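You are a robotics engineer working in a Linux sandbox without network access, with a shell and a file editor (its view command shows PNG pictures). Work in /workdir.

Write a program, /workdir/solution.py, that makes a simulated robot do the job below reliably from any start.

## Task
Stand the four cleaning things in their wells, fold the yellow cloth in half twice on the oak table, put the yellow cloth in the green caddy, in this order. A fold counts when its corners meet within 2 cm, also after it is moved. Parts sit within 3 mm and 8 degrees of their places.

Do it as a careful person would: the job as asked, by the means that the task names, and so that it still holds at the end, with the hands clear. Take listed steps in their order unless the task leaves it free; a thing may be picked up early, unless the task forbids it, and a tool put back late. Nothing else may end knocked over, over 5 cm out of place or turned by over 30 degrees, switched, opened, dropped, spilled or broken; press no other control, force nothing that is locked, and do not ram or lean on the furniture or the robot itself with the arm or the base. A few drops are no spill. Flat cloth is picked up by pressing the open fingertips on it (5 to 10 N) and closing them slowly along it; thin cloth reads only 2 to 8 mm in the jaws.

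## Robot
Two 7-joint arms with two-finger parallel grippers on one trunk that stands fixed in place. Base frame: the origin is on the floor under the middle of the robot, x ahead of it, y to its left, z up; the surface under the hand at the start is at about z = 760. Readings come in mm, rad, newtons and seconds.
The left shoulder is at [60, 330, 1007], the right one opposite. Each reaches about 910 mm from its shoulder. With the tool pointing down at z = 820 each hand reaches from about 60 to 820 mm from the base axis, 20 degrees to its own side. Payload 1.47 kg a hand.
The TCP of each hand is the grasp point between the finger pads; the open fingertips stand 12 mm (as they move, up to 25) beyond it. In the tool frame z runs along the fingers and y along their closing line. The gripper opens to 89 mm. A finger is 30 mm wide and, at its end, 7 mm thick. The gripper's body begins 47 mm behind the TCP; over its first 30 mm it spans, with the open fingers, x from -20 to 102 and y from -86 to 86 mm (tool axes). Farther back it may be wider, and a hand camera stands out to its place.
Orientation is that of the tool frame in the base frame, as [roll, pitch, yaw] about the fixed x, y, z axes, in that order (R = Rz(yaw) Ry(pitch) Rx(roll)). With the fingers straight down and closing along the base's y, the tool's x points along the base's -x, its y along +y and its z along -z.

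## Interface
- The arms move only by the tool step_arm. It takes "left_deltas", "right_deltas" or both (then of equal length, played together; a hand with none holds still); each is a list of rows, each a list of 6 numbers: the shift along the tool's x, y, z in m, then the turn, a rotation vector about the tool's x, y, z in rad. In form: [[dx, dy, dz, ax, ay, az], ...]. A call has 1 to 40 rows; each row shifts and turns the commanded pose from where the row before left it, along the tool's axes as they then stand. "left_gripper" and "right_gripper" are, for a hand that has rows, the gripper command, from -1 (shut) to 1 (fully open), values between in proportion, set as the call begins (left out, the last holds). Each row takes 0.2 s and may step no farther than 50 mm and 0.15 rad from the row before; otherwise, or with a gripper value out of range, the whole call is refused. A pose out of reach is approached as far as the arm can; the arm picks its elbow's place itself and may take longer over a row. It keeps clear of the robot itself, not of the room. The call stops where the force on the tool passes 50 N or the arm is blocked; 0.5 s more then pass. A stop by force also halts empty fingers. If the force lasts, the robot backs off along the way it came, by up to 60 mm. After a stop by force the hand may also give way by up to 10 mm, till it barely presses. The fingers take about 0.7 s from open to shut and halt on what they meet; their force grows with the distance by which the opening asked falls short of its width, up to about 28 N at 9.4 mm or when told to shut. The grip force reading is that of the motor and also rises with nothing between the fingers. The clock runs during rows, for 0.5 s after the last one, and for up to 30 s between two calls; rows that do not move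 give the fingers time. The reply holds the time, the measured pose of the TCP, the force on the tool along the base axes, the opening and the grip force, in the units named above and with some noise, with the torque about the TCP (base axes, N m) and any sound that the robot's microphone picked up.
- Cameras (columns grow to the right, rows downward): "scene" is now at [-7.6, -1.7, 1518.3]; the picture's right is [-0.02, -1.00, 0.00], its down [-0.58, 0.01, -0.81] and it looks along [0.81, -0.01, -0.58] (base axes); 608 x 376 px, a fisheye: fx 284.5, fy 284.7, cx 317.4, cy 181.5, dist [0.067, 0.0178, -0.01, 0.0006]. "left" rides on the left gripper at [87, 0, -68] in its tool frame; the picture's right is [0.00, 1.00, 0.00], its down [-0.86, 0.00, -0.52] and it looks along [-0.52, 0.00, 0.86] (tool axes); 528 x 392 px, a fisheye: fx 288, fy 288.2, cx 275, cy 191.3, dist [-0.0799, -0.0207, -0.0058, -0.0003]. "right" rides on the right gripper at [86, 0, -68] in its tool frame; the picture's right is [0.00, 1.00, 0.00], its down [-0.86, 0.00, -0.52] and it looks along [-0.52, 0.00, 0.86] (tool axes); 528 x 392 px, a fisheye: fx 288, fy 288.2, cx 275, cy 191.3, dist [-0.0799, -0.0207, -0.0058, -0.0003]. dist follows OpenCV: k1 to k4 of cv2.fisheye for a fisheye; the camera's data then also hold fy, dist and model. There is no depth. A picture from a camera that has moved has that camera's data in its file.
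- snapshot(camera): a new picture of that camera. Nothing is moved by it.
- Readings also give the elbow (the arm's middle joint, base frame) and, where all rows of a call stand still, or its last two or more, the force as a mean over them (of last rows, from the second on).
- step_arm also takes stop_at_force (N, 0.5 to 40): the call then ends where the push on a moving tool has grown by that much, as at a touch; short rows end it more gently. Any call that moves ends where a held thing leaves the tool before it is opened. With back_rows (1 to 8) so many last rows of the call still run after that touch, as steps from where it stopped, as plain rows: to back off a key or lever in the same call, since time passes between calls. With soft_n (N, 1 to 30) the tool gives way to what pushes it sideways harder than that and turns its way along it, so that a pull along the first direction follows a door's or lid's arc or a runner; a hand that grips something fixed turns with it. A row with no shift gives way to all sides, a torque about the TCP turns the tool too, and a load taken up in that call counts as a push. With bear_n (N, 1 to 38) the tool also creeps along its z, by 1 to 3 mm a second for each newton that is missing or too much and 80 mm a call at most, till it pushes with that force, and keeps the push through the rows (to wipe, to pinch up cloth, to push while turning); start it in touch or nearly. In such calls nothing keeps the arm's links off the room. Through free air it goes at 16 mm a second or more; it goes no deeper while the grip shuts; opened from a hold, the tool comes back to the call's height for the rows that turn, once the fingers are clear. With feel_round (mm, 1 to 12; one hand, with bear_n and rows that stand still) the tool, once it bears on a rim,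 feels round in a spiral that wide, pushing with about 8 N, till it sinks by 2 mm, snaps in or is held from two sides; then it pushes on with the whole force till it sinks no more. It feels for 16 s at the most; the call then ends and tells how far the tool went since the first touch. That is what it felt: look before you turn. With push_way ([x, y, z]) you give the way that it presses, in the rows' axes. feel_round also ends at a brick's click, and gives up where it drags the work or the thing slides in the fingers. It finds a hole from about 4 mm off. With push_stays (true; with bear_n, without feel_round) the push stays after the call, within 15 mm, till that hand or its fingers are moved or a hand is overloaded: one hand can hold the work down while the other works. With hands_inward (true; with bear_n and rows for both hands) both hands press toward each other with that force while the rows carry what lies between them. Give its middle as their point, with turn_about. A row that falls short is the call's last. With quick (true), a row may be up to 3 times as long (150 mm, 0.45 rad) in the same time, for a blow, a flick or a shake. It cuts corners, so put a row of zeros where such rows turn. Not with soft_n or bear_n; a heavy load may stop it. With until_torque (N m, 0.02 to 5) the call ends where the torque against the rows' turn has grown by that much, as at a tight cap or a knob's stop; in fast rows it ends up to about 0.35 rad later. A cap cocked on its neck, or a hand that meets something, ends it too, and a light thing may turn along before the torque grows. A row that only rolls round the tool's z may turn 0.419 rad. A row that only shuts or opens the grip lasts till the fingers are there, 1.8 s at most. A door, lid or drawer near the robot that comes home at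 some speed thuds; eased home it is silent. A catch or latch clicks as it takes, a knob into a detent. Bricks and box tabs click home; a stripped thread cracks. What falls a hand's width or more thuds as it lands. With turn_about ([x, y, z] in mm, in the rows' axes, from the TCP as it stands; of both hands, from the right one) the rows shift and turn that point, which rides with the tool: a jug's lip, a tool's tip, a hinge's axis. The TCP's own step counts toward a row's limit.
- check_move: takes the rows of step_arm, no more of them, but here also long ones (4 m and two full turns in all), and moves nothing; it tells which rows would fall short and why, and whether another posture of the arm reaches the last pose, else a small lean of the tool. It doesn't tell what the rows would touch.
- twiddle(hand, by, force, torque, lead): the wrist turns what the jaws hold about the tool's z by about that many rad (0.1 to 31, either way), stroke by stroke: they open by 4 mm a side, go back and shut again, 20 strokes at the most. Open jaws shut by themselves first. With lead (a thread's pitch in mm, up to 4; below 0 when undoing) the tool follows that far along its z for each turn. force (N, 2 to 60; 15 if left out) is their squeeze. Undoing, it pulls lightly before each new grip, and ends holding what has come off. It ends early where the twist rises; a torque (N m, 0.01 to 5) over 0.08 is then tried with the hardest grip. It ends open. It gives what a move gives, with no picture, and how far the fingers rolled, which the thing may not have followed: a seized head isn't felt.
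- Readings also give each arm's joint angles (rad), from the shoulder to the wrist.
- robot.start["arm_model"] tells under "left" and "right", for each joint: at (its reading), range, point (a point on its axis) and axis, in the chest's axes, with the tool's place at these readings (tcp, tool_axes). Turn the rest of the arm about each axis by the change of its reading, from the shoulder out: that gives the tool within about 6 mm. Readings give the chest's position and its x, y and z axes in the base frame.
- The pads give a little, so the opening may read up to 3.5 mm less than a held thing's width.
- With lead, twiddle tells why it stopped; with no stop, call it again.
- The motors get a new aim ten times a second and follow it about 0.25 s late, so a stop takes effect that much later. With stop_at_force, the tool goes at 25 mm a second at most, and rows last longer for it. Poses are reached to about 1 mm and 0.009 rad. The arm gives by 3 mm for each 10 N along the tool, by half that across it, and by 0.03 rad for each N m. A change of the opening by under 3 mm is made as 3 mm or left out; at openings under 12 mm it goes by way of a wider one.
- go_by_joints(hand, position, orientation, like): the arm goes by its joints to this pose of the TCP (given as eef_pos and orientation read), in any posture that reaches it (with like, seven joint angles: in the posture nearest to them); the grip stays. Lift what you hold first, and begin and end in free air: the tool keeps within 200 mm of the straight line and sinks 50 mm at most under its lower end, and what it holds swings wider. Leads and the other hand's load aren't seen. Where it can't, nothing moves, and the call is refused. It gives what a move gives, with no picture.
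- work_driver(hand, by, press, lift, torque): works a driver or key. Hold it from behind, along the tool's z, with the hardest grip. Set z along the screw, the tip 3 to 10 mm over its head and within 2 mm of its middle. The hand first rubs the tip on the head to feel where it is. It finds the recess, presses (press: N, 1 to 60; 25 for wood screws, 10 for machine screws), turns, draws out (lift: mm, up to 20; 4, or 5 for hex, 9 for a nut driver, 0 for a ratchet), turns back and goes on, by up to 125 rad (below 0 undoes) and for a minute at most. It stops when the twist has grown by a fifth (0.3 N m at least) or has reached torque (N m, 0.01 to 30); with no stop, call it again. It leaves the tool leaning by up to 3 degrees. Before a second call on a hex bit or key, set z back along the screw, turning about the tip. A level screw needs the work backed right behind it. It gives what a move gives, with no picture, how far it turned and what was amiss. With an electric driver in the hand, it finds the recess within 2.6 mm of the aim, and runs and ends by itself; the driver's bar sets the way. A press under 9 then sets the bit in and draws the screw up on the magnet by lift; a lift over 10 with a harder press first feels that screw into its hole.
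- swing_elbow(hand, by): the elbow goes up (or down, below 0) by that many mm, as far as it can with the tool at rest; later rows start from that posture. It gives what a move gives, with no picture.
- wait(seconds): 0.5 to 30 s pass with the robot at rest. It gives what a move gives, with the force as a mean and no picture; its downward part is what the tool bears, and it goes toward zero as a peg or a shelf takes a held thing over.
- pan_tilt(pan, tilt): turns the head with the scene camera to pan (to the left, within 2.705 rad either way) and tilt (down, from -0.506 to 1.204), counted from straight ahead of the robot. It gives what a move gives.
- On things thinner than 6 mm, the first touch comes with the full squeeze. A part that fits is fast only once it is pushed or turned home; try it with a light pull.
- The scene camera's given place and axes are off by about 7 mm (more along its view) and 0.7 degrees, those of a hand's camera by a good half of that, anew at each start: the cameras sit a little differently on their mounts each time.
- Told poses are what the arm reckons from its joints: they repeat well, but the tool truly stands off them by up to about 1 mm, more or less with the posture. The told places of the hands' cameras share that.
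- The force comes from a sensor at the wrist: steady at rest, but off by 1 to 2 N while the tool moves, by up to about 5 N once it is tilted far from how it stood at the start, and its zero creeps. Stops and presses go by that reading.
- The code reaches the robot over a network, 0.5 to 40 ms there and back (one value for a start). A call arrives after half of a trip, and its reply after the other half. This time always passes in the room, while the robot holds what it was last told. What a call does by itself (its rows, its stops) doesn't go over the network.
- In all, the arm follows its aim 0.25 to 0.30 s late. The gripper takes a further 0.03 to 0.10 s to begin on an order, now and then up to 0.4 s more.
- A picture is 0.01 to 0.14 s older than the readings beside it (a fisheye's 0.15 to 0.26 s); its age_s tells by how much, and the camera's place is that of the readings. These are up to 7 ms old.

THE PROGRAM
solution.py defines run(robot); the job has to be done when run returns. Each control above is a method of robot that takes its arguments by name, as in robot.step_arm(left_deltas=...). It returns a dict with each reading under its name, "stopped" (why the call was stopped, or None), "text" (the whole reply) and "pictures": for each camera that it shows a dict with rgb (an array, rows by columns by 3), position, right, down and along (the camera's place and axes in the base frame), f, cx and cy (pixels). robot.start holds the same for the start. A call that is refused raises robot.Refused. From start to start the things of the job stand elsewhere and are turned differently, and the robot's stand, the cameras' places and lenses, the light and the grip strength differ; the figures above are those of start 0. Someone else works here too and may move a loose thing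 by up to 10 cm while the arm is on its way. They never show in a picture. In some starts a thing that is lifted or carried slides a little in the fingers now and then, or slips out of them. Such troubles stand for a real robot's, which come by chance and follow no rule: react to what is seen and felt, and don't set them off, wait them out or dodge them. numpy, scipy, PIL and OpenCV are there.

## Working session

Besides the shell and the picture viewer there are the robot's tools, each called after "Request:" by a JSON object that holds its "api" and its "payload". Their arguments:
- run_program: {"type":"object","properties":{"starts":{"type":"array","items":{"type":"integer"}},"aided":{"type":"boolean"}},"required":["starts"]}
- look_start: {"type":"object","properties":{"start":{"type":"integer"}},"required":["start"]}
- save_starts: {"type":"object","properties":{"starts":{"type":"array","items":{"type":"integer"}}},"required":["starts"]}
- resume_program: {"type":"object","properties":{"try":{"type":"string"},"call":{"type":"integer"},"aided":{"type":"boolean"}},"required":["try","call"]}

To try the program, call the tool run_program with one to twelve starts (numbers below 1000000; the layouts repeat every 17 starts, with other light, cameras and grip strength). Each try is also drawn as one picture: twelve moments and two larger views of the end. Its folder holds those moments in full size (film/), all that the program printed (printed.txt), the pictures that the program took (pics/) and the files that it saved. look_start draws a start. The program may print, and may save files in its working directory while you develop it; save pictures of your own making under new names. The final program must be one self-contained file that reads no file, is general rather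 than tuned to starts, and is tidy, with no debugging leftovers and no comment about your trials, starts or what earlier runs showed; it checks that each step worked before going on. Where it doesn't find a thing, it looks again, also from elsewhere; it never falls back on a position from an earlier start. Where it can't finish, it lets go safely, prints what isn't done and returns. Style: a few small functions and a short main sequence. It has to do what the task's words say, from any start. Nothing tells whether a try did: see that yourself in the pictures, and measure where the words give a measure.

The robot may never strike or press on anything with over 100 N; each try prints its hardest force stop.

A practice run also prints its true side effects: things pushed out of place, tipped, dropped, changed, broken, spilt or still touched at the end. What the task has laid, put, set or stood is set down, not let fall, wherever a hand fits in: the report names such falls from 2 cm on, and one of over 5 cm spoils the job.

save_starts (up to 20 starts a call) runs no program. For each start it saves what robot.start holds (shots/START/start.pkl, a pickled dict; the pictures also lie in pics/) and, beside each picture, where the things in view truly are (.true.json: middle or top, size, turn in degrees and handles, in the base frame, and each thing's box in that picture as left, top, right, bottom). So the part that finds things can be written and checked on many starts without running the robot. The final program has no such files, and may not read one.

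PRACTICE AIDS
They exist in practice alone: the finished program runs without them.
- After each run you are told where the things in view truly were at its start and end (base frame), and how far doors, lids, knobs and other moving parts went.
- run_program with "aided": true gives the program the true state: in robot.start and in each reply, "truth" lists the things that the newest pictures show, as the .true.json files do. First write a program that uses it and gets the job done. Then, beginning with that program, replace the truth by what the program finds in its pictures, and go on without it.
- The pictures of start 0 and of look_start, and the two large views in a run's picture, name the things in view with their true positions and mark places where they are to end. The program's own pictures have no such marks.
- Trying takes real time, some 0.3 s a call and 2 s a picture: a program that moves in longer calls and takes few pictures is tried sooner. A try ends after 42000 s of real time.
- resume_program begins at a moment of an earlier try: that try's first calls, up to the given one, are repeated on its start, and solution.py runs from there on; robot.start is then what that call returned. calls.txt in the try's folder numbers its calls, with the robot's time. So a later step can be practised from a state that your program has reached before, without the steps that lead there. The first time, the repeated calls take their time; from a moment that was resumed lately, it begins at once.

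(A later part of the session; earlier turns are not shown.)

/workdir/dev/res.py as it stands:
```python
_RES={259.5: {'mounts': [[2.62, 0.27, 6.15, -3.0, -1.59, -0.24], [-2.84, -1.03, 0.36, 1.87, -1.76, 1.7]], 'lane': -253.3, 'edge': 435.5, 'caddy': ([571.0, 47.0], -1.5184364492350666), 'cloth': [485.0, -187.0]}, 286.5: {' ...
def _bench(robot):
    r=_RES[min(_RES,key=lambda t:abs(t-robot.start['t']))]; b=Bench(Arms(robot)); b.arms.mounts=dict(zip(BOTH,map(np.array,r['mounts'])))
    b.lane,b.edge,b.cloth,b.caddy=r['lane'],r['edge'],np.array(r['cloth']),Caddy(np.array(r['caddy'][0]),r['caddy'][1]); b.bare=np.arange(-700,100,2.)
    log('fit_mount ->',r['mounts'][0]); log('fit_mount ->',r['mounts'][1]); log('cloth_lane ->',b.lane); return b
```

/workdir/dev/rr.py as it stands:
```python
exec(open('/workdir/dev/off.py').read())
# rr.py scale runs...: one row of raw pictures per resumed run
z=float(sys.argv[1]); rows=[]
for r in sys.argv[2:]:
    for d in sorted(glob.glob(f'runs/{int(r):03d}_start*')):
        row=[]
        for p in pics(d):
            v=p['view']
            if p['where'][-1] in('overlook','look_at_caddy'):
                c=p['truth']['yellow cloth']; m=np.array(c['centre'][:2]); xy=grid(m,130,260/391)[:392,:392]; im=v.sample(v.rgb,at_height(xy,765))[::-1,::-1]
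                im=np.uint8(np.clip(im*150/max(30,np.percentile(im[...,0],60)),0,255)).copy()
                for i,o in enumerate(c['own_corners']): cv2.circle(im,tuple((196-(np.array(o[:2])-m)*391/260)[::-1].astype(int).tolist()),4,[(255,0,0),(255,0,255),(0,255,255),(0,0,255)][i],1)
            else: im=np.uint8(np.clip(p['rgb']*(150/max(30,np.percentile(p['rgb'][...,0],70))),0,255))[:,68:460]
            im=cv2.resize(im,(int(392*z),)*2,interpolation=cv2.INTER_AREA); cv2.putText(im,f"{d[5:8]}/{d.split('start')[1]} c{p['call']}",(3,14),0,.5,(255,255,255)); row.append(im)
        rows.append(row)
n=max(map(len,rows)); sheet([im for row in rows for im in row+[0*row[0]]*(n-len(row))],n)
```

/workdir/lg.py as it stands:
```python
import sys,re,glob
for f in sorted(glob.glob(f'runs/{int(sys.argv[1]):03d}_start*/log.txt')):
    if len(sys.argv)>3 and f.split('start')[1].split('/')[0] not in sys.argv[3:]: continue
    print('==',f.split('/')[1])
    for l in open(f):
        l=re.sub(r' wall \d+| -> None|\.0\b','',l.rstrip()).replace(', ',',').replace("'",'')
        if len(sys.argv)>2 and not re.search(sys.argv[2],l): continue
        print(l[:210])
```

```bash
cd /workdir && cat src/p4.py src/p5.py
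```

```text
# ---------------------------------------------------------------- seeing the cloth

SIDE = 292  # of the cloth
WAY = {LEFT: 1, RIGHT: -1}  # the way round an outline from each hand's far corner toward the robot
Box = namedtuple('Box', 'middle yaw size')


def outline_in(view, centre, half=280, z=TABLE + 2):
    """The outline of the cloth within a square, counterclockwise, or None."""
    xy = grid(centre, half)
    mask = cv2.morphologyEx(np.uint8(view.map('yellow', xy, z) > .5), cv2.MORPH_OPEN, np.ones((5, 5)))
    contours = cv2.findContours(mask, cv2.RETR_EXTERNAL, cv2.CHAIN_APPROX_NONE)[0]
    contours = [c for c in contours if cv2.contourArea(c) > 10 * half]
    if not contours:
        return None
    columns, rows = max(contours, key=cv2.contourArea)[:, 0].T
    return xy[rows, columns]


def middle_of(outline):
    moments = cv2.moments(np.float32(outline))
    return np.array([moments['m10'], moments['m01']]) / moments['m00']


def outermost(outline, direction):
    return outline[(outline @ heading(direction)).argmax()]


def box_of(outline):
    """The rectangle around an outline; its yaw is that of the side nearest to x."""
    middle, _, degrees = cv2.minAreaRect(np.float32(outline))
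    yaw = wrap(np.radians(degrees), -pi / 4, pi / 2)
    return Box(np.array(middle), yaw, np.ptp(turned(outline, -yaw), axis=0))


def outline_from(outline, corner, way, length):
    """The piece of an outline that leaves a corner this way round."""
    run = outline[(norm(outline - corner, axis=1).argmin() + way * np.arange(90)) % len(outline)]
    return run[norm(run - corner, axis=1) < length]


def side_from(outline, corner, way):
    """A corner set onto the side that leaves it this way round, and that side's direction."""
    run = outline_from(outline, corner, way, 66)[8:]
    along = np.linalg.svd(run - run.mean(0))[2][0]
    along *= np.sign(along @ (run.mean(0) - corner))
    return run.mean(0) + along * (along @ (corner - run.mean(0))), along


def near_corners(view, outline):
    """The flat cloth's near corners by hand, each set onto its hem, and the direction away from that hem."""
    corners = {hand: outermost(outline, WAY[hand] * .75 * pi) for hand in BOTH}
    leftward = unit(corners[LEFT] - corners[RIGHT])
    onward, steps = turned(leftward, -pi / 2), np.arange(-7, 7, .25)
    yellowness = cv2.GaussianBlur(view.rgb @ [-.5, 1, -.6], (0, 0), 1)
    for hand in BOTH:
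        hem = corners[hand] - np.outer(np.arange(5, 22), WAY[hand] * leftward)
        across = view.sample(yellowness, at_height(hem + steps[:, None, None] * onward, TABLE + 2)).mean(1)
        corners[hand] = corners[hand] + steps[np.gradient(across).argmax()] * onward
    return corners, turned(unit(corners[LEFT] - corners[RIGHT]), -pi / 2)


def covered_hem(outline, corner, way):
    """The direction in which the hem leaves the corner, if it runs under a pleat right away, else None."""
    run = outline_from(outline, corner, -way, 44) - corner
    aside = abs(run @ turned(unit(run[-1]), pi / 2))
    return unit(run[aside.argmax()]) if aside.max() > 6.5 else None


def has_flap(view, outline):
    """Tells by the shadows within the folded cloth's outline whether a part of it lies turned over."""
    xy = grid(middle_of(outline), 80)
    shade = np.log(cv2.GaussianBlur(view.sample(view.rgb.sum(2), at_height(xy, TABLE + 8)), (0, 0), 1.5) + 1)
    within = cv2.erode(np.uint8(view.map('yellow', xy, TABLE + 2) > .5), np.ones((41, 41)), borderValue=0)
    return np.sum(np.hypot(*np.gradient(shade)) * within > .042) > 300


def heap_corners(outline):
    """The corners at the two ends of the heap's open hem, by the hand that is to take them."""
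    right = outermost(outline, -2.1)
    return {LEFT: outermost(outline, angle(right - middle_of(outline)) + 2.6), RIGHT: right}


def front_edge(views):
    """The x of the table's front edge."""
    xy = grid((450, -230), 220)
    wood = sum(view.map('wood', xy, TABLE) for view in views)
    seen = sum(view.sample(view.clear, at_height(xy, TABLE)) for view in views)
    return xy[(np.median(wood / (seen + .1), axis=1) > .5).argmax(), 0, 0] - .5


def bare_strips(views, edge):
    """The values of y at which the table holds nothing but the cloth, as far in as the cloth needs."""
    xy = grid((edge + 150, -280), 440, 2)[152:290]
    bare = np.max([view.map('wood yellow orange', xy, TABLE) for view in views], 0)
    return xy[0, cv2.medianBlur(bare, 5).min(0) > .4, 1]


# ---------------------------------------------------------------- handling the cloth

TIP = 24.5  # the shut fingertips, beyond the TCP
LEG = 116.5  # the cloth that is left on either side of a pinch at its middle
INSET = 36  # from the corners of the folded cloth to the grip that carries it


def tips_at(hand, xy, height, yaw, lean=(0, 0), limit=620):
    """The pose with the shut fingertips at this height over the table."""
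    return reaching(hand, at_height(xy, TABLE + height), yaw, lean, (0, 0, TIP), limit)


def tips_of(q):
    return q[:3] + TIP * tool_axes(q)[:, 2]


def setback(opening):
    """How far open fingertips stand behind shut ones."""
    return np.interp(opening, [35, 44, 67, 89], [0, .9, 4.9, 12])


def cloth_lane(bench):
    """The y of the middle of the bare lane, as near to both arms as can be, in which the cloth is worked."""
    rim = bench.caddy.point(*np.meshgrid([-126, 126], [-96, 96]))[..., 1].min()
    left = min(-60, rim - 22, *(bench.caddy.well(item)[1] - 100 for item in ITEMS))
    for y in np.arange(left - SIDE / 2, -450, -4):
        if np.sum(abs(bench.bare - y) < SIDE / 2 + 16) >= SIDE / 2 + 15:
            return y
    raise Failed('there is no room to spread the cloth')


def overlook(bench):
    """Looks down on the cloth with the right hand and returns its outline."""
    for aside in ((0, 0), (0, 0), (0, 0), (0, -200), (150, 0), (-100, 100)):
        centre = np.add(bench.cloth, aside)
        bench.arms.move({RIGHT: viewpoint(RIGHT, centre - [62, 0], 1160, -pi)}, opening=0)
        bench.view = bench.arms.look(RIGHT)
        outline = outline_in(bench.view, centre)
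        if outline is not None:
            bench.cloth = middle_of(outline)
            if norm((bench.cloth - centre) * [1, .3]) < 35:
                return outline
    raise Failed('the cloth is not to be seen')


def press_level(arms, hands, force):
    """Presses the open fingers down and tips each hand till both of its fingers bear alike."""
    def twist(hand):
        return tool_axes(arms.pose(hand))[:, 0] @ arms.read(hand, 'torque')
    free = {hand: twist(hand) for hand in hands}
    arms.stay(hands, 5, bear_n=force)
    for _ in range(3):
        uneven = {hand: twist(hand) - free[hand] for hand in hands}
        if all(abs(uneven[hand]) < .07 and arms.read(hand, 'contact_force')[2] > force / 2 for hand in hands):
            break
        arms.step({hand: [[0, 0, 0, .07 * uneven[hand], 0, 0], [0] * 6, [0] * 6] for hand in hands}, bear_n=force)


def slide(arms, start, yaw, way, opening=76):
    """Presses the right hand's open fingers on the cloth and slides it along a way of places and turns."""
    down = tips_at(RIGHT, start, 7 - setback(opening), yaw, limit=640)
    arms.move({RIGHT: tips_at(RIGHT, start, 70, yaw)}, {RIGHT: down}, opening=opening)
    press_level(arms, [RIGHT], 6)
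    q = arms.pose(RIGHT)
    arms.attempt(*({RIGHT: q + [*(xy - start), 0, turn, 0, 0]} for xy, turn in way), stride=20, bear_n=6)
    arms.lift([RIGHT], 70)


def pinch_place(hand, xy, yaw, opening):
    """The pose with both open fingertips on the table, leaning about the closing line if the arm needs it."""
    outward = heading(yaw) * np.sign(heading(yaw) @ (xy - SHOULDER[hand][:2]))
    for lean in np.arange(0, .6, .02):
        q = tips_at(hand, xy + min(8, 80 * lean) * outward, 15 * np.sin(lean) - setback(opening), yaw, lean * outward, 999)
        if stretch_of(hand, raised(q, 20)) < 640:
            break
    return q


def pinch(arms, places, opening, thickness=1.5):
    """Pinches up a ridge of cloth at each hand's place and tells whether all hands hold one this thick."""
    hands = list(places)
    arms.move({hand: reaching(hand, q[:3] + [0, 0, 60], q[3], q[4:], limit=642) for hand, q in places.items()}, opening=opening)
    arms.move({hand: raised(q, 7) for hand, q in places.items()})
    press_level(arms, hands, 8)
    arms.stay(hands, 2, bear_n=8, opening=0)
    arms.attempt({hand: raised(arms.pose(hand), 12) for hand in hands})
    return all(thickness < arms.read(hand, 'grip_width') < 7 for hand in hands)


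def unpinch(arms, hands, opening, onward=0):
    """Opens the fingers while they press on the cloth, which draws its ridge flat."""
    count = int(np.ceil(opening / 18))
    arms.stay(hands, 4, bear_n=7)
    for k in range(count):
        rows = {hand: [[*tool_axes(arms.pose(hand))[0] * onward / count / 3000, 0, 0, 0]] * 3 for hand in hands}
        arms.step(rows, opening=opening * (k + 1) / count, bear_n=7)
    arms.lift(hands, 50, stride=25)


def draw_taut(arms, holding_at, span):
    """Parts the hands, which hold the cloth between them, till it pulls. Returns a span just short of that."""
    def tension():
        return (arms.read(RIGHT, 'contact_force') - arms.read(LEFT, 'contact_force'))[1] / 2
    slack = tension()
    for span in np.arange(span + 7, SIDE + 20, 7):
        arms.move(holding_at(span))
        if tension() > slack + .6:
            return span - 5.5
    raise Failed('the cloth has slipped from a hand')


def fetch_heap(bench):
    """Slides the heap till the left hand can reach its corner. Returns its outline."""
    for _ in range(4):
        outline = overlook(bench)
        corners = heap_corners(outline)
        shift = np.minimum([bench.edge + 180, bench.lane + 110] - corners[LEFT], [0, 200])
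        if norm(corners[LEFT] - [30, 0] - SHOULDER[LEFT][:2]) < 725 or norm(shift) < 45:
            break
        corner, along = side_from(outline, corners[LEFT], 1)
        start = corner + 70 * along + 52 * turned(along, pi / 2)
        slide(bench.arms, start, wrap(angle(along), -1.5 * pi), [(start + shift, 0)], 60)
    return outline


def bare_corners(bench, outline):
    """Draws the heap's corners out from under pleats that lie across their hem. Returns its outline."""
    for hand in BOTH * 2:
        corner = heap_corners(outline)[hand]
        along = covered_hem(outline, corner, WAY[hand])
        if along is not None:
            out = np.maximum(corner - 40 * along, [bench.edge + 12, -np.inf])
            slide(bench.arms, corner + 2 * along, wrap(angle(along), -1.5 * pi, pi), [(out, 0)], 0)
            outline = overlook(bench)
    return outline


def take_corner(arms, hand, outline):
    """Pinches the side of the cloth next to a corner and tells whether that worked."""
    way, straight = WAY[hand], ACROSS if hand == LEFT else -pi / 2

    def place(inward, opening):
        yaw = straight + wrap(angle(along) - pi)
        return pinch_place(hand, corner + inward * along + 5 * turned(along, way * pi / 2), yaw, opening)
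    corner, along = side_from(outline, heap_corners(outline)[hand], way)
    for inward, opening in ((29, 42), (44, 50), (58, 50), (36, 56)):
        q = place(inward, opening)
        arms.move({hand: reaching(hand, q[:3] + [0, 0, 110], q[3], q[4:], limit=642)}, opening=opening)
        outline = outline_in(arms.look(hand), corner)
        if outline is None or norm(outline - corner, axis=1).min() > 30:
            return False
        near = outline[norm(outline - corner, axis=1) < 36]
        corner, along = side_from(outline, outermost(near, angle(along) - way * .75 * pi), way)
        if pinch(arms, {hand: place(inward, opening)}, opening):
            return True
        unpinch(arms, [hand], opening + 6)
    return False


def take_corners(bench):
    """Takes the heap by the two corners of its open hem."""
    arms = bench.arms
    for _ in range(3):
        outline = bare_corners(bench, fetch_heap(bench))
        arms.park(RIGHT)
        if take_corner(arms, LEFT, outline):
            q = arms.pose(LEFT)
            arms.move({LEFT: tips_at(LEFT, tips_of(q)[:2], 25, q[3], -.5 * heading(q[3]))})
            if take_corner(arms, RIGHT, outline):
                return
            arms.move({LEFT: q})
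            unpinch(arms, [LEFT], 48)
        arms.park(LEFT)
    raise Failed('its corners cannot be pinched')


def spread(bench):
    """Takes the heap up by two corners and draws it flat onto the table over the front edge."""
    arms = bench.arms

    def holding_at(x, span, height):
        lean = .15 * (height > 20)
        return {LEFT: tips_at(LEFT, (bench.edge + x, bench.lane + span / 2), height, ACROSS, (0, -lean)),
                RIGHT: tips_at(RIGHT, (bench.edge + x, bench.lane - span / 2), height, -pi / 2, (0, lean))}
    bench.lane = cloth_lane(bench)
    take_corners(bench)
    arms.lift(BOTH, 90, stride=30)
    arms.move(holding_at(60, 245, 285), stride=30)
    span = draw_taut(arms, lambda span: holding_at(60, span, 285), 245)
    arms.move(*(holding_at(x, span, height) for x, height in ((-50, 285), (-50, 90), (60, 35), (230, 22))), stride=35)
    arms.move(holding_at(238, span, 7), stride=12)
    unpinch(arms, BOTH, 36, 11)
    bench.cloth = (bench.edge + 135, bench.lane)
    arms.park(LEFT)


def pinch_middles(bench, opening, thickness, slack):
    """Pinches both sides of the flat cloth and tells whether each pinch is at the middle of its side."""
    def leg(hand):
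        tips = tips_of(arms.pose(hand))[:2]
        near = outline_in(arms.look(hand), tips - LEG * onward, 70)
        return 0 if near is None else (tips - outermost(near, WAY[hand] * .75 * pi)) @ onward
    arms, outline, places = bench.arms, overlook(bench), {}
    corners, onward = near_corners(bench.view, outline)
    if abs(norm(corners[LEFT] - corners[RIGHT]) - SIDE) > 30:
        raise Failed('the cloth does not lie flat')
    for hand in BOTH:
        outward, rest = turned(onward, WAY[hand] * pi / 2), SIDE / 2 + .7 - (outline - corners[hand]) @ onward
        middle = outermost((outline + np.outer(rest, onward))[abs(rest) < 1], angle(outward))
        places[hand] = pinch_place(hand, middle - 9 * outward, ACROSS + angle(onward), opening)
    return pinch(arms, places, opening, thickness) and all(abs(leg(hand) - LEG) < slack for hand in BOTH)


def flatten(bench):
    """Undoes the pinches at the middles, only ever pulling at the near half, which a push would pleat."""
    arms = bench.arms
    reach = [x for x in range(41) if stretch_of(LEFT, arms.pose(LEFT) + [x, 0, 0, 0, 0, 0]) < 644]
    unpinch(arms, BOTH, 80, max(reach, default=0))
    arms.park(LEFT)
    outline = overlook(bench)
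    corners, onward = near_corners(bench.view, outline)
    starts = {hand: corners[hand] + turned((30, -14 * WAY[hand]), angle(onward)) for hand in BOTH}
    for height in (60, 8):
        arms.move({hand: tips_at(hand, starts[hand], height, ACROSS, limit=640) for hand in BOTH}, opening=0)
    arms.stay(BOTH, 6, bear_n=6)
    arms.attempt({hand: arms.pose(hand) + [bench.edge - 12 - corners[hand][0], 0, 0, 0, 0, 0] for hand in BOTH}, stride=8, bear_n=6)
    arms.lift(BOTH, 60)
    arms.park(LEFT)


def fold_once(bench):
    """Lifts the flat cloth by the middles of its sides, so that it hangs double, and lays it down.

    A thick, double ridge is tried for first: it leaves a stiff crease that carries the next fold.
    """
    arms = bench.arms

    def holding_at(x, span, height):
        return {hand: tips_at(hand, (bench.edge + x, bench.lane + side * span / 2), height, ACROSS)
                for hand, side in zip(BOTH, (1, -1))}
    for opening, thickness, slack in ((69, 3.05, 5.5), (71, 3.05, 5.5), (67, 3.05, 5.5), (73, 3.05, 7.5), (69, 1.5, 7.5)):
        if pinch_middles(bench, opening, thickness, slack):
            break
        flatten(bench)
    else:
        raise Failed('its middle cannot be pinched')
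    arms.move(holding_at(170, 252, 160), stride=25)
    span = draw_taut(arms, lambda span: holding_at(170, span, 160), 252)
    arms.move(holding_at(195, span, 128), stride=15)
    arms.move(*(holding_at(x, span, height) for x, height in ((145, 105), (90, 55), (45, 8))), stride=20)
    arms.stay(BOTH, opening=25)
    arms.lift(BOTH, 70, stride=25)
    bench.cloth = (bench.edge + 100, bench.lane)
    arms.park(LEFT)


def check_fold(outline, size):
    """Makes sure that the cloth is of the size that its folds should have left, and returns its box."""
    box = outline is not None and box_of(outline)
    if not box or abs(box.size - size).max() > 30:
        raise Failed('the corners do not meet')
    return box


def turn_to_edge(bench, overhang, size):
    """Gives the folded cloth a quarter turn and slides its near end over the table's edge."""
    box = check_fold(overlook(bench), size)
    length, turn = box.size[1] - 8, pi / 2 - box.yaw
    clear = np.array([bench.edge + length / 2 - 3, min(box.middle[1], bench.lane + SIDE / 2 - .56 * length - 5)])
    bench.cloth = np.array([bench.edge + length / 2 - overhang, bench.lane + 65])
    slide(bench.arms, box.middle, box.yaw - pi,
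          [((box.middle + 2 * clear) / 3, .2 * turn), (clear, .45 * turn), (clear, turn), (bench.cloth, turn)])


def square_up(bench, overhang):
    """Slides the folded cloth till it overhangs the table squarely. Returns its near left corner."""
    for attempt in range(6):
        outline = overlook(bench)
        box, corner = box_of(outline), outermost(outline, .75 * pi)
        excess = bench.edge - overhang - outline[abs(outline[:, 1] - corner[1] + 28) < 20, 0].min()
        if abs(excess) < 4 + attempt / 2 and abs(box.yaw) < .06 + .02 * attempt:
            return corner
        slide(bench.arms, box.middle, box.yaw - pi / 2, [(box.middle + [excess + np.clip(excess, -4, 4), 0], -1.1 * box.yaw)])
    raise Failed('it cannot be brought to the edge')


def swing_of(bench):
    """How far the left hand has to point to the right to reach the cloth at the table's edge."""
    return np.clip((bench.lane + 225) / 400, -.35, 0)


def pitched(bench, x, y, height, pitch):
    """The left hand by its fingertips, pitched down from level, with its closing line in the x-z plane."""
    level = tool_axes(pose((0, 0, 0), ACROSS + swing_of(bench), pi / 2 * heading(swing_of(bench))))
    axes = Rotation.from_rotvec([0, pitch, 0]).as_matrix() @ level
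    return {LEFT: pose_of([x, y, TABLE + height] - TIP * axes[:, 2], axes, ACROSS)}


def scoop(bench, overhang, inset, thickness):
    """Grips the overhanging end of the folded cloth by its faces, with all of its layers.

    The overhang has to let a finger under without drooping. Returns the grip's x and y and its depth.
    """
    arms, x = bench.arms, bench.edge + 4.5 + 15 * swing_of(bench)
    for more in (0, 4, -3, 2):
        corner = square_up(bench, overhang + more)
        y = corner[1] - inset
        way_in = [{LEFT: reaching(LEFT, (x - 25, y + 60, 960), ACROSS)}, pitched(bench, x - 50, y, 120, .45),
                  pitched(bench, x - 50, y, -2.5, .35), pitched(bench, x, y, -2.5, .35)]
        arms.park(RIGHT)
        arms.move(way_in[0], opening=50)
        arms.move(*way_in[1:], stride=30)
        arms.move(pitched(bench, x, y, 21.5, .35), stride=12)
        arms.stay([LEFT], opening=0)
        if arms.read(LEFT, 'grip_width') > thickness:
            return x, y, x - corner[0] + 2
        arms.stay([LEFT], opening=50)
        arms.move(*way_in[::-1], stride=20)
        arms.park(LEFT)
        slide(arms, bench.cloth, -pi / 2, [(bench.cloth + [30, 0], 0)])
    raise Failed('its layers cannot be gripped')


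def smooth_flap(bench):
    """Turns back a flap that lies on the folded cloth: one finger pins the cloth, the other one opens into the flap."""
    arms, way = bench.arms, heading(-1.08)
    for inward in ((92, 62), (100, 52)):
        outline = overlook(bench)
        if not has_flap(bench.view, outline):
            return
        start = outermost(outline, .25 * pi) - inward
        arms.move(*({RIGHT: tips_at(RIGHT, start, height, angle(way) - pi / 2)} for height in (60, 10)))
        arms.stay([RIGHT], 6, bear_n=3)
        for opening in range(11, 89, 11):
            shift = at_height(5.5 * way, setback(opening - 11) - setback(opening)) @ tool_axes(arms.pose(RIGHT))
            arms.step({RIGHT: [[*shift / 1000, 0, 0, 0], [0] * 6]}, opening=opening, bear_n=3)
        arms.lift([RIGHT], 60, stride=25)


def fold_again(bench):
    """Carries the near end of the folded strip over onto its far end."""
    arms = bench.arms
    turn_to_edge(bench, 26, (SIDE / 2, SIDE))
    x, y, depth = scoop(bench, 25, 52, 2.55)

    def stretch(back):
        return stretch_of(LEFT, pitched(bench, x + SIDE - back - 28 - 2 * depth, y, 20, 1.5)[LEFT])
    back = next((back for back in range(0, 70, 5) if stretch(back) < 625), 70)
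    way = [(-back / 2, 35, .55), (-back - 15, 55, .7)] if back else []
    way += [(-back - 20 * (back > 0), 85, 1), (10 - back, 120, 1.3), (60 - back, 125, 1.5)]
    arms.move(*(pitched(bench, x + on, y, height, pitch) for on, height, pitch in way), stride=20)
    outline = outline_in(arms.look(LEFT), (x + 120, y))
    if outline is None or arms.read(LEFT, 'grip_width') < 1.2:
        raise Failed('it has slipped from the jaws')
    far = outermost(outline, .25 * pi)
    x, y = far - [depth + 4, 54]
    arms.move(*(pitched(bench, x - short, y, height, 1.5) for short, height in ((55, 100), (15, 55), (0, 20))), stride=15)
    arms.stay([LEFT], opening=36)
    arms.move(pitched(bench, x + 8, y, 65, 1.4), stride=12)
    bench.cloth = far - SIDE / 4
    arms.park(LEFT)
    smooth_flap(bench)


def lay_in_tray(bench):
    """Lowers the hanging cloth into the tray and lays it down, turned over, so that it cannot curl under."""
    def laying(on, height, lean):
        way = heading(yaw - pi / 2)
        return {LEFT: tips_at(LEFT, tray + on * way + (SIDE / 4 - INSET) * heading(yaw), TRAY - TABLE + height, yaw, -lean * way, 640)}
    arms = bench.arms
    arms.move({LEFT: tips_at(LEFT, arms.pose(LEFT)[:2] + [0, 40], 285, ACROSS)}, stride=30)
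    bench.follow_caddy(arms.look(LEFT))
    tray = bench.caddy.point(29)
    yaw = wrap(bench.caddy.yaw, azimuth(LEFT, tray) - pi - .4, pi)
    arms.move(laying(-66, 280, 0), stride=30)
    for sag in (10, 24, 38):
        way = [laying(-66, 170, 0), laying(-66, 128 - sag, .2), laying(-33, 100 - sag, .4),
               laying(-2, 68 - .6 * sag, .5), laying(27, 36, .45), laying(48, 11, .35)]
        arms.move(*way, stride=18)
        if sag == 38 or arms.look(LEFT).map('yellow', grid(tray + turned((-35, -25), yaw), 10), TRAY + 6).mean() > .5:
            break
        arms.move(*way[::-1], stride=18)
    arms.stay([LEFT], opening=22)
    arms.move(laying(62, 26, .35), laying(74, 55, .35), laying(74, 170, .2), stride=15)


def put_in_caddy(bench):
    """Takes the folded cloth by its open side, next to its corners, and lays it into the caddy."""
    turn_to_edge(bench, 23, SIDE / 2)
    x, y, _ = scoop(bench, 23, INSET, 4.15)
    bench.arms.move(*(pitched(bench, x + on, y, height, pitch)
                      for on, height, pitch in ((5, 60, .7), (35, 130, 1.2), (55, 200, 1.4))), stride=25)
    lay_in_tray(bench)
    outline = outline_in(look_at_caddy(bench), bench.caddy.point(29), 130, TRAY + 6)
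    if norm(check_fold(outline, SIDE / 2).middle - bench.caddy.point(29)) > 35:
        raise Failed('it does not lie in the tray')
```

```bash
cd /workdir && cat dev/shim.py dev/m4.py dev/m6.py; cat mkr.sh; cat dev/mkres.py; ls runs | tail -30; ls runs/051_start94; ls dev
```

```text
# ======== development shim
import time, traceback, json, pickle, warnings
warnings.simplefilter('ignore')
_LOG = open('log.txt', 'w'); _T = {}; _S = {'calls': 0, 'pics': [], 't0': time.time(), 'stack': []}
def _r(x):
    if isinstance(x, (np.ndarray, float, np.floating)): return np.round(x, 2 if np.max(np.abs(x), initial=0) < 10 else 1).tolist()
    if isinstance(x, Item): return x.name
    if isinstance(x, (tuple, list)): return [_r(y) for y in x]
    if isinstance(x, dict): return {_r(k): _r(v) for k, v in x.items()}
    return x if isinstance(x, (str, int, bool, type(None))) else '.'
def log(*a): print(*[_r(x) for x in a], file=_LOG, flush=True)
class _Spy:
    def __init__(s, r): s.r = r; s.start = r.start; s.Refused = r.Refused; s.note(r.start)
    def note(s, rep):
        for x in rep.get('truth') or []: _T[x['name'] + ('T' if 'top' in x else '')] = x
        if 'left_eef_pos' in rep: _S['s'] = rep
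    def __getattr__(s, n):
        def f(**k):
            rep = getattr(s.r, n)(**k); s.note(rep); _S['calls'] += 1
            if n == 'snapshot':
                _S['pics'].append(dict(call=_S['calls'], cam=k['camera'], where=[f.name for f in traceback.extract_stack()[:-1] if 'solution' in f.filename and f.name not in ('g', 'run', 'look')],
                    state={a: b for a, b in _S['s'].items() if a.startswith(('left_', 'right_'))}, truth={a: b for a, b in _T.items() if a in _KEEP}))
                json.dump(_S['pics'], open('pics.json', 'w'))
            elif rep.get('stopped') or 'feel_round' in k:
                log('   ! call', _S['calls'], [a for a in k if not a.endswith(('deltas', 'gripper'))], (rep.get("stopped") or "")[:110].replace("the force on the tool changed by as much as was asked; the commanded pose now li","touch"), *_hands([h for h in BOTH if h + '_deltas' in k]), rep['text'][:260] if 'feel_round' in k else '')
            return rep
        return f
_KEEP = [i.name for i in ITEMS] + ['green caddy', 'yellow cloth']
def _hands(hs=BOTH):
    s = _S['s']; return [f"{h[0]}{np.round(s[h+'_eef_pos'],1).tolist()} F{s[h+'_contact_force']} w{s[h+'_grip_width']}" for h in hs]
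def _truth(name, a):
    it = [x for x in a if isinstance(x, Item)]
    if it and it[0].name in _T:
        t = _T[it[0].name]; return ['T', t['centre'], t.get('tilt')]
    if 'caddy' in name and 'green caddy' in _T: return ['T', _T['green caddy']['centre'][:2], round(np.radians(_T['green caddy']['yaw']) % (2 * pi), 3)]
    c = _T.get('yellow cloth')
    if c and name in _CLOTH:
        o = np.array(c['own_corners']); return ['T', o.astype(int).tolist(), 'gaps', [round(float(norm(o[i] - o[j]))) for i, j in ((0, 3), (1, 2), (0, 1), (2, 3))], 'max', round(float(norm(o[:, None] - o, axis=2).max())), c['lies_open']]
    return []
_CLOTH = ()
def _watch(*names):
    for name in names:
        def make(f, name):
            def g(*a, **k):
                try: r = f(*a, **k)
                except Exception as e:
                    log('XX', name, repr(e)[:160], 'line', [t.lineno for t in traceback.extract_tb(e.__traceback__) if t.name != 'g'], *_hands(), *_truth(name, a), 'c', _S['calls']); raise
                log(name, *[x for x in a if isinstance(x, (Item, str))], '->', r, *_truth(name, a), 'c', _S['calls'], 't', _S['s']['t']); return r
            return g
        if name in globals(): globals()[name] = make(globals()[name], name)
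def _main(robot, body):
    try: body(_Spy(robot))
    except Exception: log('EXC', [l.strip() for l in traceback.format_exc().splitlines() if 'line' in l or l[0] != ' '][-4:])
    log('END t', _S['s']['t'], 'wall', round(time.time() - _S['t0']))
_mv=Arms.move
def _move(self,*g,**o):
    try: return _mv(self,*g,**o)
    except Failed as e:
        if 'reach' in str(e):
            log('   SHORT',g[-1],{h:self.pose(h) for h in g[-1]},[self.state[h+'_joint angles'] for h in g[-1]],self.state['text'][:200])
            st=self.step; self.step=lambda rows,**k:log('   CHECK',self.robot.check_move(**{h+'_deltas':rows[h].tolist() for h in rows})['text'][:900])
            self.attempt(g[-1]); self.step=st
        raise
Arms.move=_move
_CLOTH=('overlook','fetch_heap','take_corner','pinch','spread','fold_once','square_up','scoop','fold_again','put_in_caddy','draw_taut','slide','pinch_middles','smooth_flap','flatten')
_watch('fit_mount','pick_item','insert_item','not_in_wells','stand_items','fetch_heap','covered_hem','pinch','pinch_middles','spread','fold_once','square_up','scoop','fold_again','put_in_caddy','draw_taut','slide','cloth_lane','check_fold','let_go','has_flap','smooth_flap','flatten')
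STEPS=tuple((n,globals().get(f.__name__,f)) for n,f in STEPS)
if globals().get('_NOITEMS'): STEPS=STEPS[:1]+STEPS[2:]
_r0=_r
def _r(x):
    if isinstance(x,np.ndarray) and x.size>12: return '.'
    if isinstance(x,np.bool_): return bool(x)
    return _r0(x)
_tr=_truth
def _truth(n,a):
    t=_tr('overlook',a) if n=='put_in_caddy' else _tr(n,a)
    return t+(['w',_S['s']['left_grip_width'],_S['s']['right_grip_width']] if n in('pinch','scoop','draw_taut') else [])
_p=pinch
def pinch(arms,places,*w):
    o0=np.array(_T['yellow cloth']['own_corners'])[:,:2]
    r=_p(arms,places,*w)
    if len(places)==2:
        o=np.array(_T['yellow cloth']['own_corners'])[:,:2]; L=[]
        for h,i in((LEFT,0),(RIGHT,1)):
            q=arms.pose(h); e=heading(q[3]+pi/2); e*=np.sign(e[0]); L+=[(tips_of(q)[:2]-o[i])@e]
        log('   legs',L,'aim',[(tips_of(places[h])[:2]-o0[i])@-heading(places[h][3]+pi/2) for i,h in enumerate(BOTH)],'act',[(tips_of(arms.pose(h))[:2]-o0[i])@-heading(places[h][3]+pi/2) for i,h in enumerate(BOTH)])
    return r
_st=Arms.stay
def _stay(self,hands,count=1,**o):
    r=_st(self,hands,count,**o)
    if o=={'opening':0}: log('   shut',self.read(LEFT,'grip_width'),self.read(LEFT,'gripper_force'))
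    return r
Arms.stay=_stay
_fc=Bench.follow_caddy
def _follow(self,*a):
    r=_fc(self,*a); t=_T.get('green caddy')
    if t and (r or self.view is not None): log('   follow',r,self.caddy.middle-t['centre'][:2],wrap(self.caddy.yaw-np.radians(t['yaw'])))
    return r
Bench.follow_caddy=_follow
_run=run
def _body(robot):
    _run(robot); log('FINAL',*_tr('overlook',[]),_tr('caddy',[]))
def run(robot): _main(robot,_body)
# cloth only; the first middle pinch is always rejected, to exercise the retry
_pm=pinch_middles; _n=[0]
def pinch_middles(*a):
    r=_pm(*a); _n[0]+=1
    return r and _n[0]>1
#!/bin/bash
# usage: mkr.sh main 'extra code' : build for a resume
cd /workdir; cat src/p?.py dev/shim.py dev/m4.py dev/res.py dev/$1.py > solution.py; echo "$2" >> solution.py
python -c "import ast;ast.parse(open('solution.py').read())" && wc -l solution.py
import sys,re,json,glob
# table of bench states for resumes, keyed by robot time
T={}
for a in sys.argv[1:]:
    d,c=a.split(':'); L=open(f'runs/{d}/log.txt').read()
    t=float([l.split()[1] for l in open(f'runs/{d}/calls.txt') if l.split()[0]==c][0])
    M=[json.loads(m) for m in re.findall(r'fit_mount -> (\[.*?\])',L)]; lane=float(re.search(r'cloth_lane -> (\S+)',L)[1])
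    exec(open('dev/off.py').read()); P=pics('runs/'+d); V=[p['view'] for p in P[:8]]
    tr=[p for p in P if p['call']<=int(c)+4][-1]['truth']; cd=tr['green caddy']
    T[t]=dict(mounts=M,lane=lane,edge=float(front_edge(V)),caddy=(cd['centre'][:2],float(np.radians(cd['yaw']))),cloth=tr['yellow cloth']['centre'][:2])
open('dev/res.py','w').write(f'''_RES={T!r}
def _bench(robot):
    r=_RES[min(_RES,key=lambda t:abs(t-robot.start['t']))]; b=Bench(Arms(robot)); b.arms.mounts=dict(zip(BOTH,map(np.array,r['mounts'])))
    b.lane,b.edge,b.cloth,b.caddy=r['lane'],r['edge'],np.array(r['cloth']),Caddy(np.array(r['caddy'][0]),r['caddy'][1]); b.bare=np.arange(-700,100,2.)
    log('fit_mount ->',r['mounts'][0]); log('fit_mount ->',r['mounts'][1]); log('cloth_lane ->',b.lane); return b
''')
print(T)
044_start66
045_start66
046_start66
047_start66
048_start66
049_start66
050_start69
050_start70
050_start72
050_start73
050_start76
050_start77
050_start78
050_start79
050_start80
050_start81
050_start82
050_start84
051_start86
051_start87
051_start89
051_start91
051_start92
051_start93
051_start94
051_start95
051_start96
051_start97
051_start98
051_start99
calls.txt
film.png
log.txt
pics.json
printed.txt
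solution.py
a34.py
a35.py
a36.py
a37.py
a38.py
a39.py
a40.py
a41.py
a42.py
a43.py
a44.py
a45.py
a46.py
b2.py
base.py
cal.py
cam.py
e1.py
e10.py
e11.py
e12.py
e13.py
e14.py
e15.py
e16.py
e17.py
e18.py
e19.py
e2.py
e20.py
e21.py
e22.py
e23.py
e3.py
e4.py
e5.py
e6.py
e7.py
e8.py
e9.py
ed.py
folds.py
ik.py
l3.py
l4.py
l5.py
l6.py
l7.py
m1.py
m2.py
m3.py
m4.py
m5.py
m6.py
mkres.py
mounts.pkl
multi.py
off.py
offs.py
r1.py
r2.py
r3.py
r4.py
raw.py
res.py
rr.py
shim.py
t1.py
t10.py
t11.py
t12.py
t13.py
t14.py
t15.py
t16.py
t17.py
t18.py
t19.py
t2.py
t20.py
t21.py
t22.py
t23.py
t24.py
t25.py
t26.py
t3.py
t4.py
t5.py
t6.py
t7.py
t8.py
t9.py
tops.py
wrap.py
```

```bash
cd /workdir && cat runs/051_start94/log.txt | cut -c1-400; sed -n 55,80p runs/051_start94/calls.txt | cut -c1-300; cat runs/051_start94/printed.txt
```

```text
fit_mount -> [1.18, 1.86, -0.52, 0.96, -0.32, -0.79] c 22 t 31.1
fit_mount -> [-1.7, 1.92, 1.21, -1.51, -0.11, -2.14] c 22 t 31.1
   shut 17.9 28.2
pick_item lens brush -> [0, 50.0] T [742.0, 408.0, 934.0] 0 c 33 t 65.2
   ! call 40 ['stop_at_force'] stopped in row 17 (left hand): the force on the tool changed by as much as was asked; the commanded pose now l l[536.9, 198.2, 814.0] F[-0.1, 0.3, -0.1] w17.6 
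insert_item lens brush -> None T [536.0, 198.0, 809.0] 0 c 42 t 80.7
   shut 24.3 28.2
pick_item swab tube -> [0, 63.4] T [492.0, 273.0, 929.0] 0 c 49 t 90.3
   ! call 56 ['stop_at_force'] stopped in row 16 (left hand): the force on the tool changed by as much as was asked; the commanded pose now l l[576.9, 188.9, 830.5] F[-0.2, 0.3, 0.9] w24.0 
insert_item swab tube -> None T [575.0, 189.0, 808.0] 0 c 58 t 104.1
   shut 29.6 28.0
pick_item alcohol bottle -> [0, 56.3] T [563.0, 286.0, 935.0] 0 c 65 t 114.1
   ! call 69 [] stopped in row 1 (left hand): the held thing left the tool; the commanded pose is now the measured one l[600.8, 130.4, 973.4] F[0.1, 0.2, -0.1] w0.0 
XX insert_item Failed('the alcohol bottle has slipped from the jaws') line [567] l[623.9, 176.0, 856.1] F[0.3, 0.4, -0.1] w0.0 r[540.0, -560.4, 999.8] F[-0.2, 0.4, -0.2] w0.0 T [614.0, 70.0, 779.0] 90 c 72
XX stand_items Failed('the alcohol bottle has slipped from the jaws') line [605, 567] l[623.9, 176.0, 856.1] F[0.3, 0.4, -0.1] w0.0 r[540.0, -560.4, 999.8] F[-0.2, 0.4, -0.2] w0.0 c 72
let_go -> None c 74 t 124.3
FINAL T [[602, -156, 761], [595, -242, 761], [652, -354, 775], [689, -143, 761]] gaps [88, 126, 86, 215] max 215 0.26 ['T', [589.0, 88.0], 4.47]
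END t 124.3 wall 507
55 96.8 s snapshot
56 101.6 s step_arm
57 102.6 s step_arm
58 104.1 s step_arm
59 106.2 s step_arm
60 107.2 s wait
61 107.2 s snapshot
62 108.1 s step_arm
63 111.5 s step_arm
64 112.5 s step_arm
65 114.1 s step_arm
66 115.8 s step_arm
67 116.9 s wait
68 116.9 s snapshot
69 118.6 s step_arm
70 120.2 s step_arm
71 121.2 s wait
72 121.2 s snapshot
73 123.6 s step_arm
74 124.3 s step_arm
Not done: standing the cleaning things in their wells, spreading the cloth, the first fold, the second fold, putting the cloth in the caddy (the alcohol bottle has slipped from the jaws).
```

View /workdir/runs/051_start94/film.png

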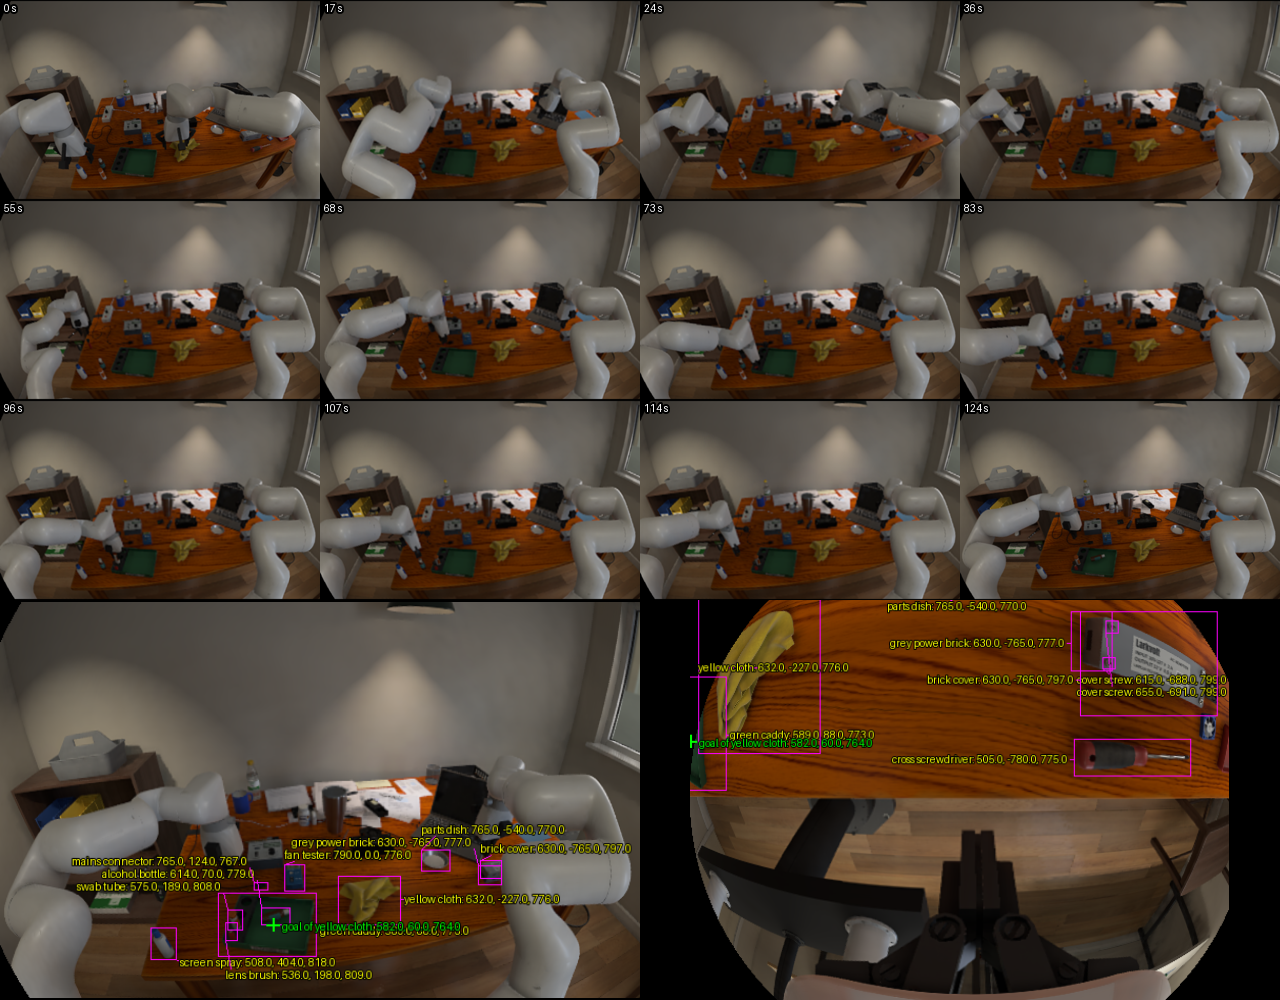

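```bash
cd /workdir; for r in 051_start97 050_start80 051_start99; do echo $r; grep -E 'cloth_lane|legs|^spread|^pinch ->' runs/$r/log.txt | cut -c1-220; done; cat dev/off.py dev/ed.py v.sh
```

```text
051_start97
cloth_lane -> -329.6 c 118 t 189.9
pinch -> True T [[511, -210, 761], [485, -280, 761], [531, -408, 764], [603, -221, 761]] gaps [93, 136, 75, 200] max 200 0.27 w 2.3 0.0 c 147 t 223.6
pinch -> True T [[511, -212, 761], [485, -280, 761], [527, -390, 761], [596, -227, 766]] gaps [86, 118, 73, 177] max 179 0.27 w 2.3 2.9 c 157 t 238.4
spread -> None T [[426, -169, 761], [422, -461, 762], [657, -470, 761], [710, -188, 761]] gaps [285, 235, 292, 287] max 397 0.9 c 173 t 260.9
pinch -> True T [[457, -171, 761], [452, -462, 762], [648, -470, 761], [688, -181, 761]] gaps [231, 196, 291, 292] max 367 0.76 w 3.6 3.2 c 183 t 277.4
   legs [114.8, 114.8] aim [146.2, 145.5] act [145.9, 144.8]
pinch -> True T [[471, -168, 761], [455, -461, 762], [654, -472, 761], [685, -183, 761]] gaps [215, 199, 293, 291] max 361 0.73 w 3.6 4.0 c 217 t 331.0
   legs [97.7, 115.3] aim [145.4, 146.4] act [144.8, 145.4]
pinch -> True T [[467, -165, 761], [454, -461, 762], [650, -470, 761], [684, -180, 761]] gaps [218, 196, 296, 292] max 363 0.74 w 4.4 3.2 c 248 t 378.9
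   legs [100.9, 116.9] aim [146.9, 147.2] act [145.8, 146.8]
pinch -> True T [[469, -166, 762], [455, -461, 762], [651, -470, 761], [683, -180, 761]] gaps [214, 196, 295, 292] max 362 0.74 w 3.6 3.6 c 278 t 428.1
   legs [97.6, 116.4] aim [145.5, 146.7] act [143.7, 146.3]
pinch -> True T [[454, -172, 762], [454, -465, 762], [653, -473, 761], [685, -182, 761]] gaps [231, 199, 293, 293] max 365 0.77 w 3.6 4.4 c 308 t 475.6
   legs [115.6, 116.1] aim [146.8, 146.3] act [146.5, 146.1]
050_start80
cloth_lane -> -331.9 c 107 t 158.1
pinch -> True T [[513, -216, 763], [487, -285, 761], [531, -412, 763], [603, -223, 761]] gaps [90, 134, 74, 202] max 202 0.27 w 2.4 0.0 c 135 t 190.4
pinch -> True T [[513, -218, 761], [487, -285, 761], [527, -393, 761], [599, -228, 765]] gaps [87, 115, 72, 180] max 180 0.26 w 2.4 2.4 c 143 t 204.0
spread -> None T [[425, -172, 762], [423, -465, 762], [658, -470, 761], [718, -187, 761]] gaps [293, 235, 293, 289] max 405 0.93 c 158 t 227.1
pinch -> True T [[472, -164, 762], [457, -455, 762], [650, -471, 761], [689, -182, 761]] gaps [218, 194, 291, 292] max 358 0.74 w 3.7 3.7 c 166 t 242.2
   legs [98.2, 113.4]
pinch -> False T [[475, -173, 761], [471, -464, 762], [669, -472, 761], [702, -183, 761]] gaps [227, 198, 291, 291] max 364 0.76 w 2.4 3.7 c 186 t 277.1
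   legs [128.0, 113.9]
pinch -> True T [[479, -179, 761], [478, -472, 762], [673, -471, 761], [668, -181, 761]] gaps [189, 195, 293, 290] max 351 0.71 w 4.4 4.1 c 205 t 311.5
   legs [140.3, 113.2]
pinch -> True T [[467, -190, 761], [481, -482, 762], [674, -469, 761], [661, -183, 761]] gaps [194, 193, 292, 286] max 349 0.7 w 4.4 3.1 c 225 t 345.0
   legs [151.1, 112.1]
pinch -> True T [[466, -199, 762], [494, -490, 762], [671, -480, 761], [660, -188, 761]] gaps [194, 177, 292, 292] max 348 0.68 w 4.1 3.1 c 244 t 376.7
   legs [144.8, 114.1]
051_start99
cloth_lane -> -308.0 c 102 t 172.7
pinch -> True T [[488, -166, 761], [422, -209, 761], [417, -348, 761], [570, -203, 761]] gaps [90, 139, 79, 211] max 211 0.29 w 2.4 0.0 c 127 t 211.7
pinch -> True T [[489, -168, 761], [422, -209, 761], [417, -331, 761], [561, -206, 767]] gaps [82, 122, 79, 191] max 191 0.3 w 2.4 2.4 c 137 t 223.6
spread -> None T [[375, -149, 761], [373, -441, 762], [614, -449, 761], [660, -170, 761]] gaps [286, 241, 292, 283] max 395 0.9 c 153 t 246.2
pinch -> True T [[401, -152, 761], [401, -442, 762], [598, -449, 761], [636, -162, 761]] gaps [235, 197, 290, 290] max 366 0.75 w 4.0 3.3 c 162 t 264.3
   legs [117.2, 113.1] aim [144.1, 142.2] act [143.3, 141.1]
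pinch -> True T [[401, -150, 761], [405, -439, 762], [605, -441, 761], [636, -152, 761]] gaps [235, 200, 289, 291] max 368 0.79 w 3.5 4.0 c 197 t 317.6
   legs [117.6, 114.7] aim [141.9, 141.4] act [141.6, 139.7]
pinch -> True T [[402, -149, 761], [403, -440, 762], [622, -446, 765], [638, -153, 762]] gaps [236, 219, 291, 293] max 371 0.82 w 4.0 3.3 c 229 t 366.9
   legs [118.5, 116.2] aim [143.2, 141.5] act [142.5, 140.2]
pinch -> True T [[403, -149, 761], [406, -440, 762], [635, -446, 761], [638, -151, 762]] gaps [235, 229, 291, 295] max 377 0.81 w 3.5 4.0 c 261 t 415.6
   legs [117.9, 114.4] aim [143.3, 142.0] act [142.9, 141.4]
import sys,glob,json,re,os; sys.path.insert(0,'/workdir')
exec(''.join(open(f).read() for f in sorted(glob.glob('/workdir/src/p?.py'))))
R=lambda x:None if x is None else np.round(x,1).tolist()
def pics(folder,mounts=None):
    P=json.load(open(folder+'/pics.json')); F=[f for f in sorted(glob.glob(folder+'/pics/*.png')) if not os.path.basename(f).startswith('000')]
    M=mounts or [np.array(json.loads(m)) for m in re.findall(r'fit_mount -> (\[.*?\])',open(folder+'/log.txt').read())]
    for p,f in zip(P,F[len(F)-len(P):]):
        d=json.load(open(f[:-4]+'.json')); d['rgb']=cv2.imread(f)[...,::-1].copy(); p['raw']=View(d,p['state'][p['cam']+'_grip_width']); p['file']=f; p['rgb']=d['rgb']
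        p['view']=p['raw'].corrected(M[BOTH.index(p['cam'])]) if M else p['raw']
    return P
def crop(p,centre,r=110,z=2,pts=(),gain=1.6,text=''):
    im=cv2.resize(np.uint8(np.clip(p['rgb']*gain,0,255)),None,fx=z,fy=z,interpolation=cv2.INTER_CUBIC)
    for Q in pts:
        for q in p['view'].pixels(Q): cv2.circle(im,tuple((q*z+(z-1)/2+.5).astype(int)),0,(0,255,255),-1)
    u=np.clip(p['view'].pixels(np.array(centre,float)),0,[527,391]); u=(u*z).astype(int); im=cv2.copyMakeBorder(im,r*z,r*z,r*z,r*z,0)[u[1]:u[1]+2*r*z,u[0]:u[0]+2*r*z].copy()
    cv2.putText(im,text,(3,14),0,.5,(255,255,0)); return im
def sheet(ims,cols,out='v/a.png'):
    ims=ims+[0*ims[0]]*(-len(ims)%cols); cv2.imwrite(out,np.vstack([np.hstack(ims[i:i+cols]) for i in range(0,len(ims),cols)])[...,::-1])
def nearest_item(p):
    q=np.array(p['state']['left_eef_pos']); return min(ITEMS,key=lambda i:norm(np.array(p['truth'][i.name]['centre'])[:2]-q[:2]))
def later(d): return [p for p in pics(d) if 'survey' not in p['where']]
def edit(f,*pairs):
    p=open(f).read()
    for a,b in pairs:
        assert p.count(a)==1,(f,p.count(a),a); p=p.replace(a,b)
    open(f,'w').write(p)
#!/bin/bash
# v.sh RUN [cols] [scale]: log and pictures of a resumed run
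cd /workdir; date; python lg.py $1 | cut -c1-190 | tail -n +5; python dev/rr.py ${3:-0.9} $1 && python - <<F
import cv2,numpy as np
im=cv2.imread('/workdir/v/a.png'); h=im.shape[0]; n=im.shape[1]//h; c=${2:-4}; T=[im[:,i*h:(i+1)*h] for i in range(n)]; T+=[0*T[0]]*(-n%c)
cv2.imwrite('/workdir/v/a.png',np.vstack([np.hstack(T[i:i+c]) for i in range(0,len(T),c)]))
F
```

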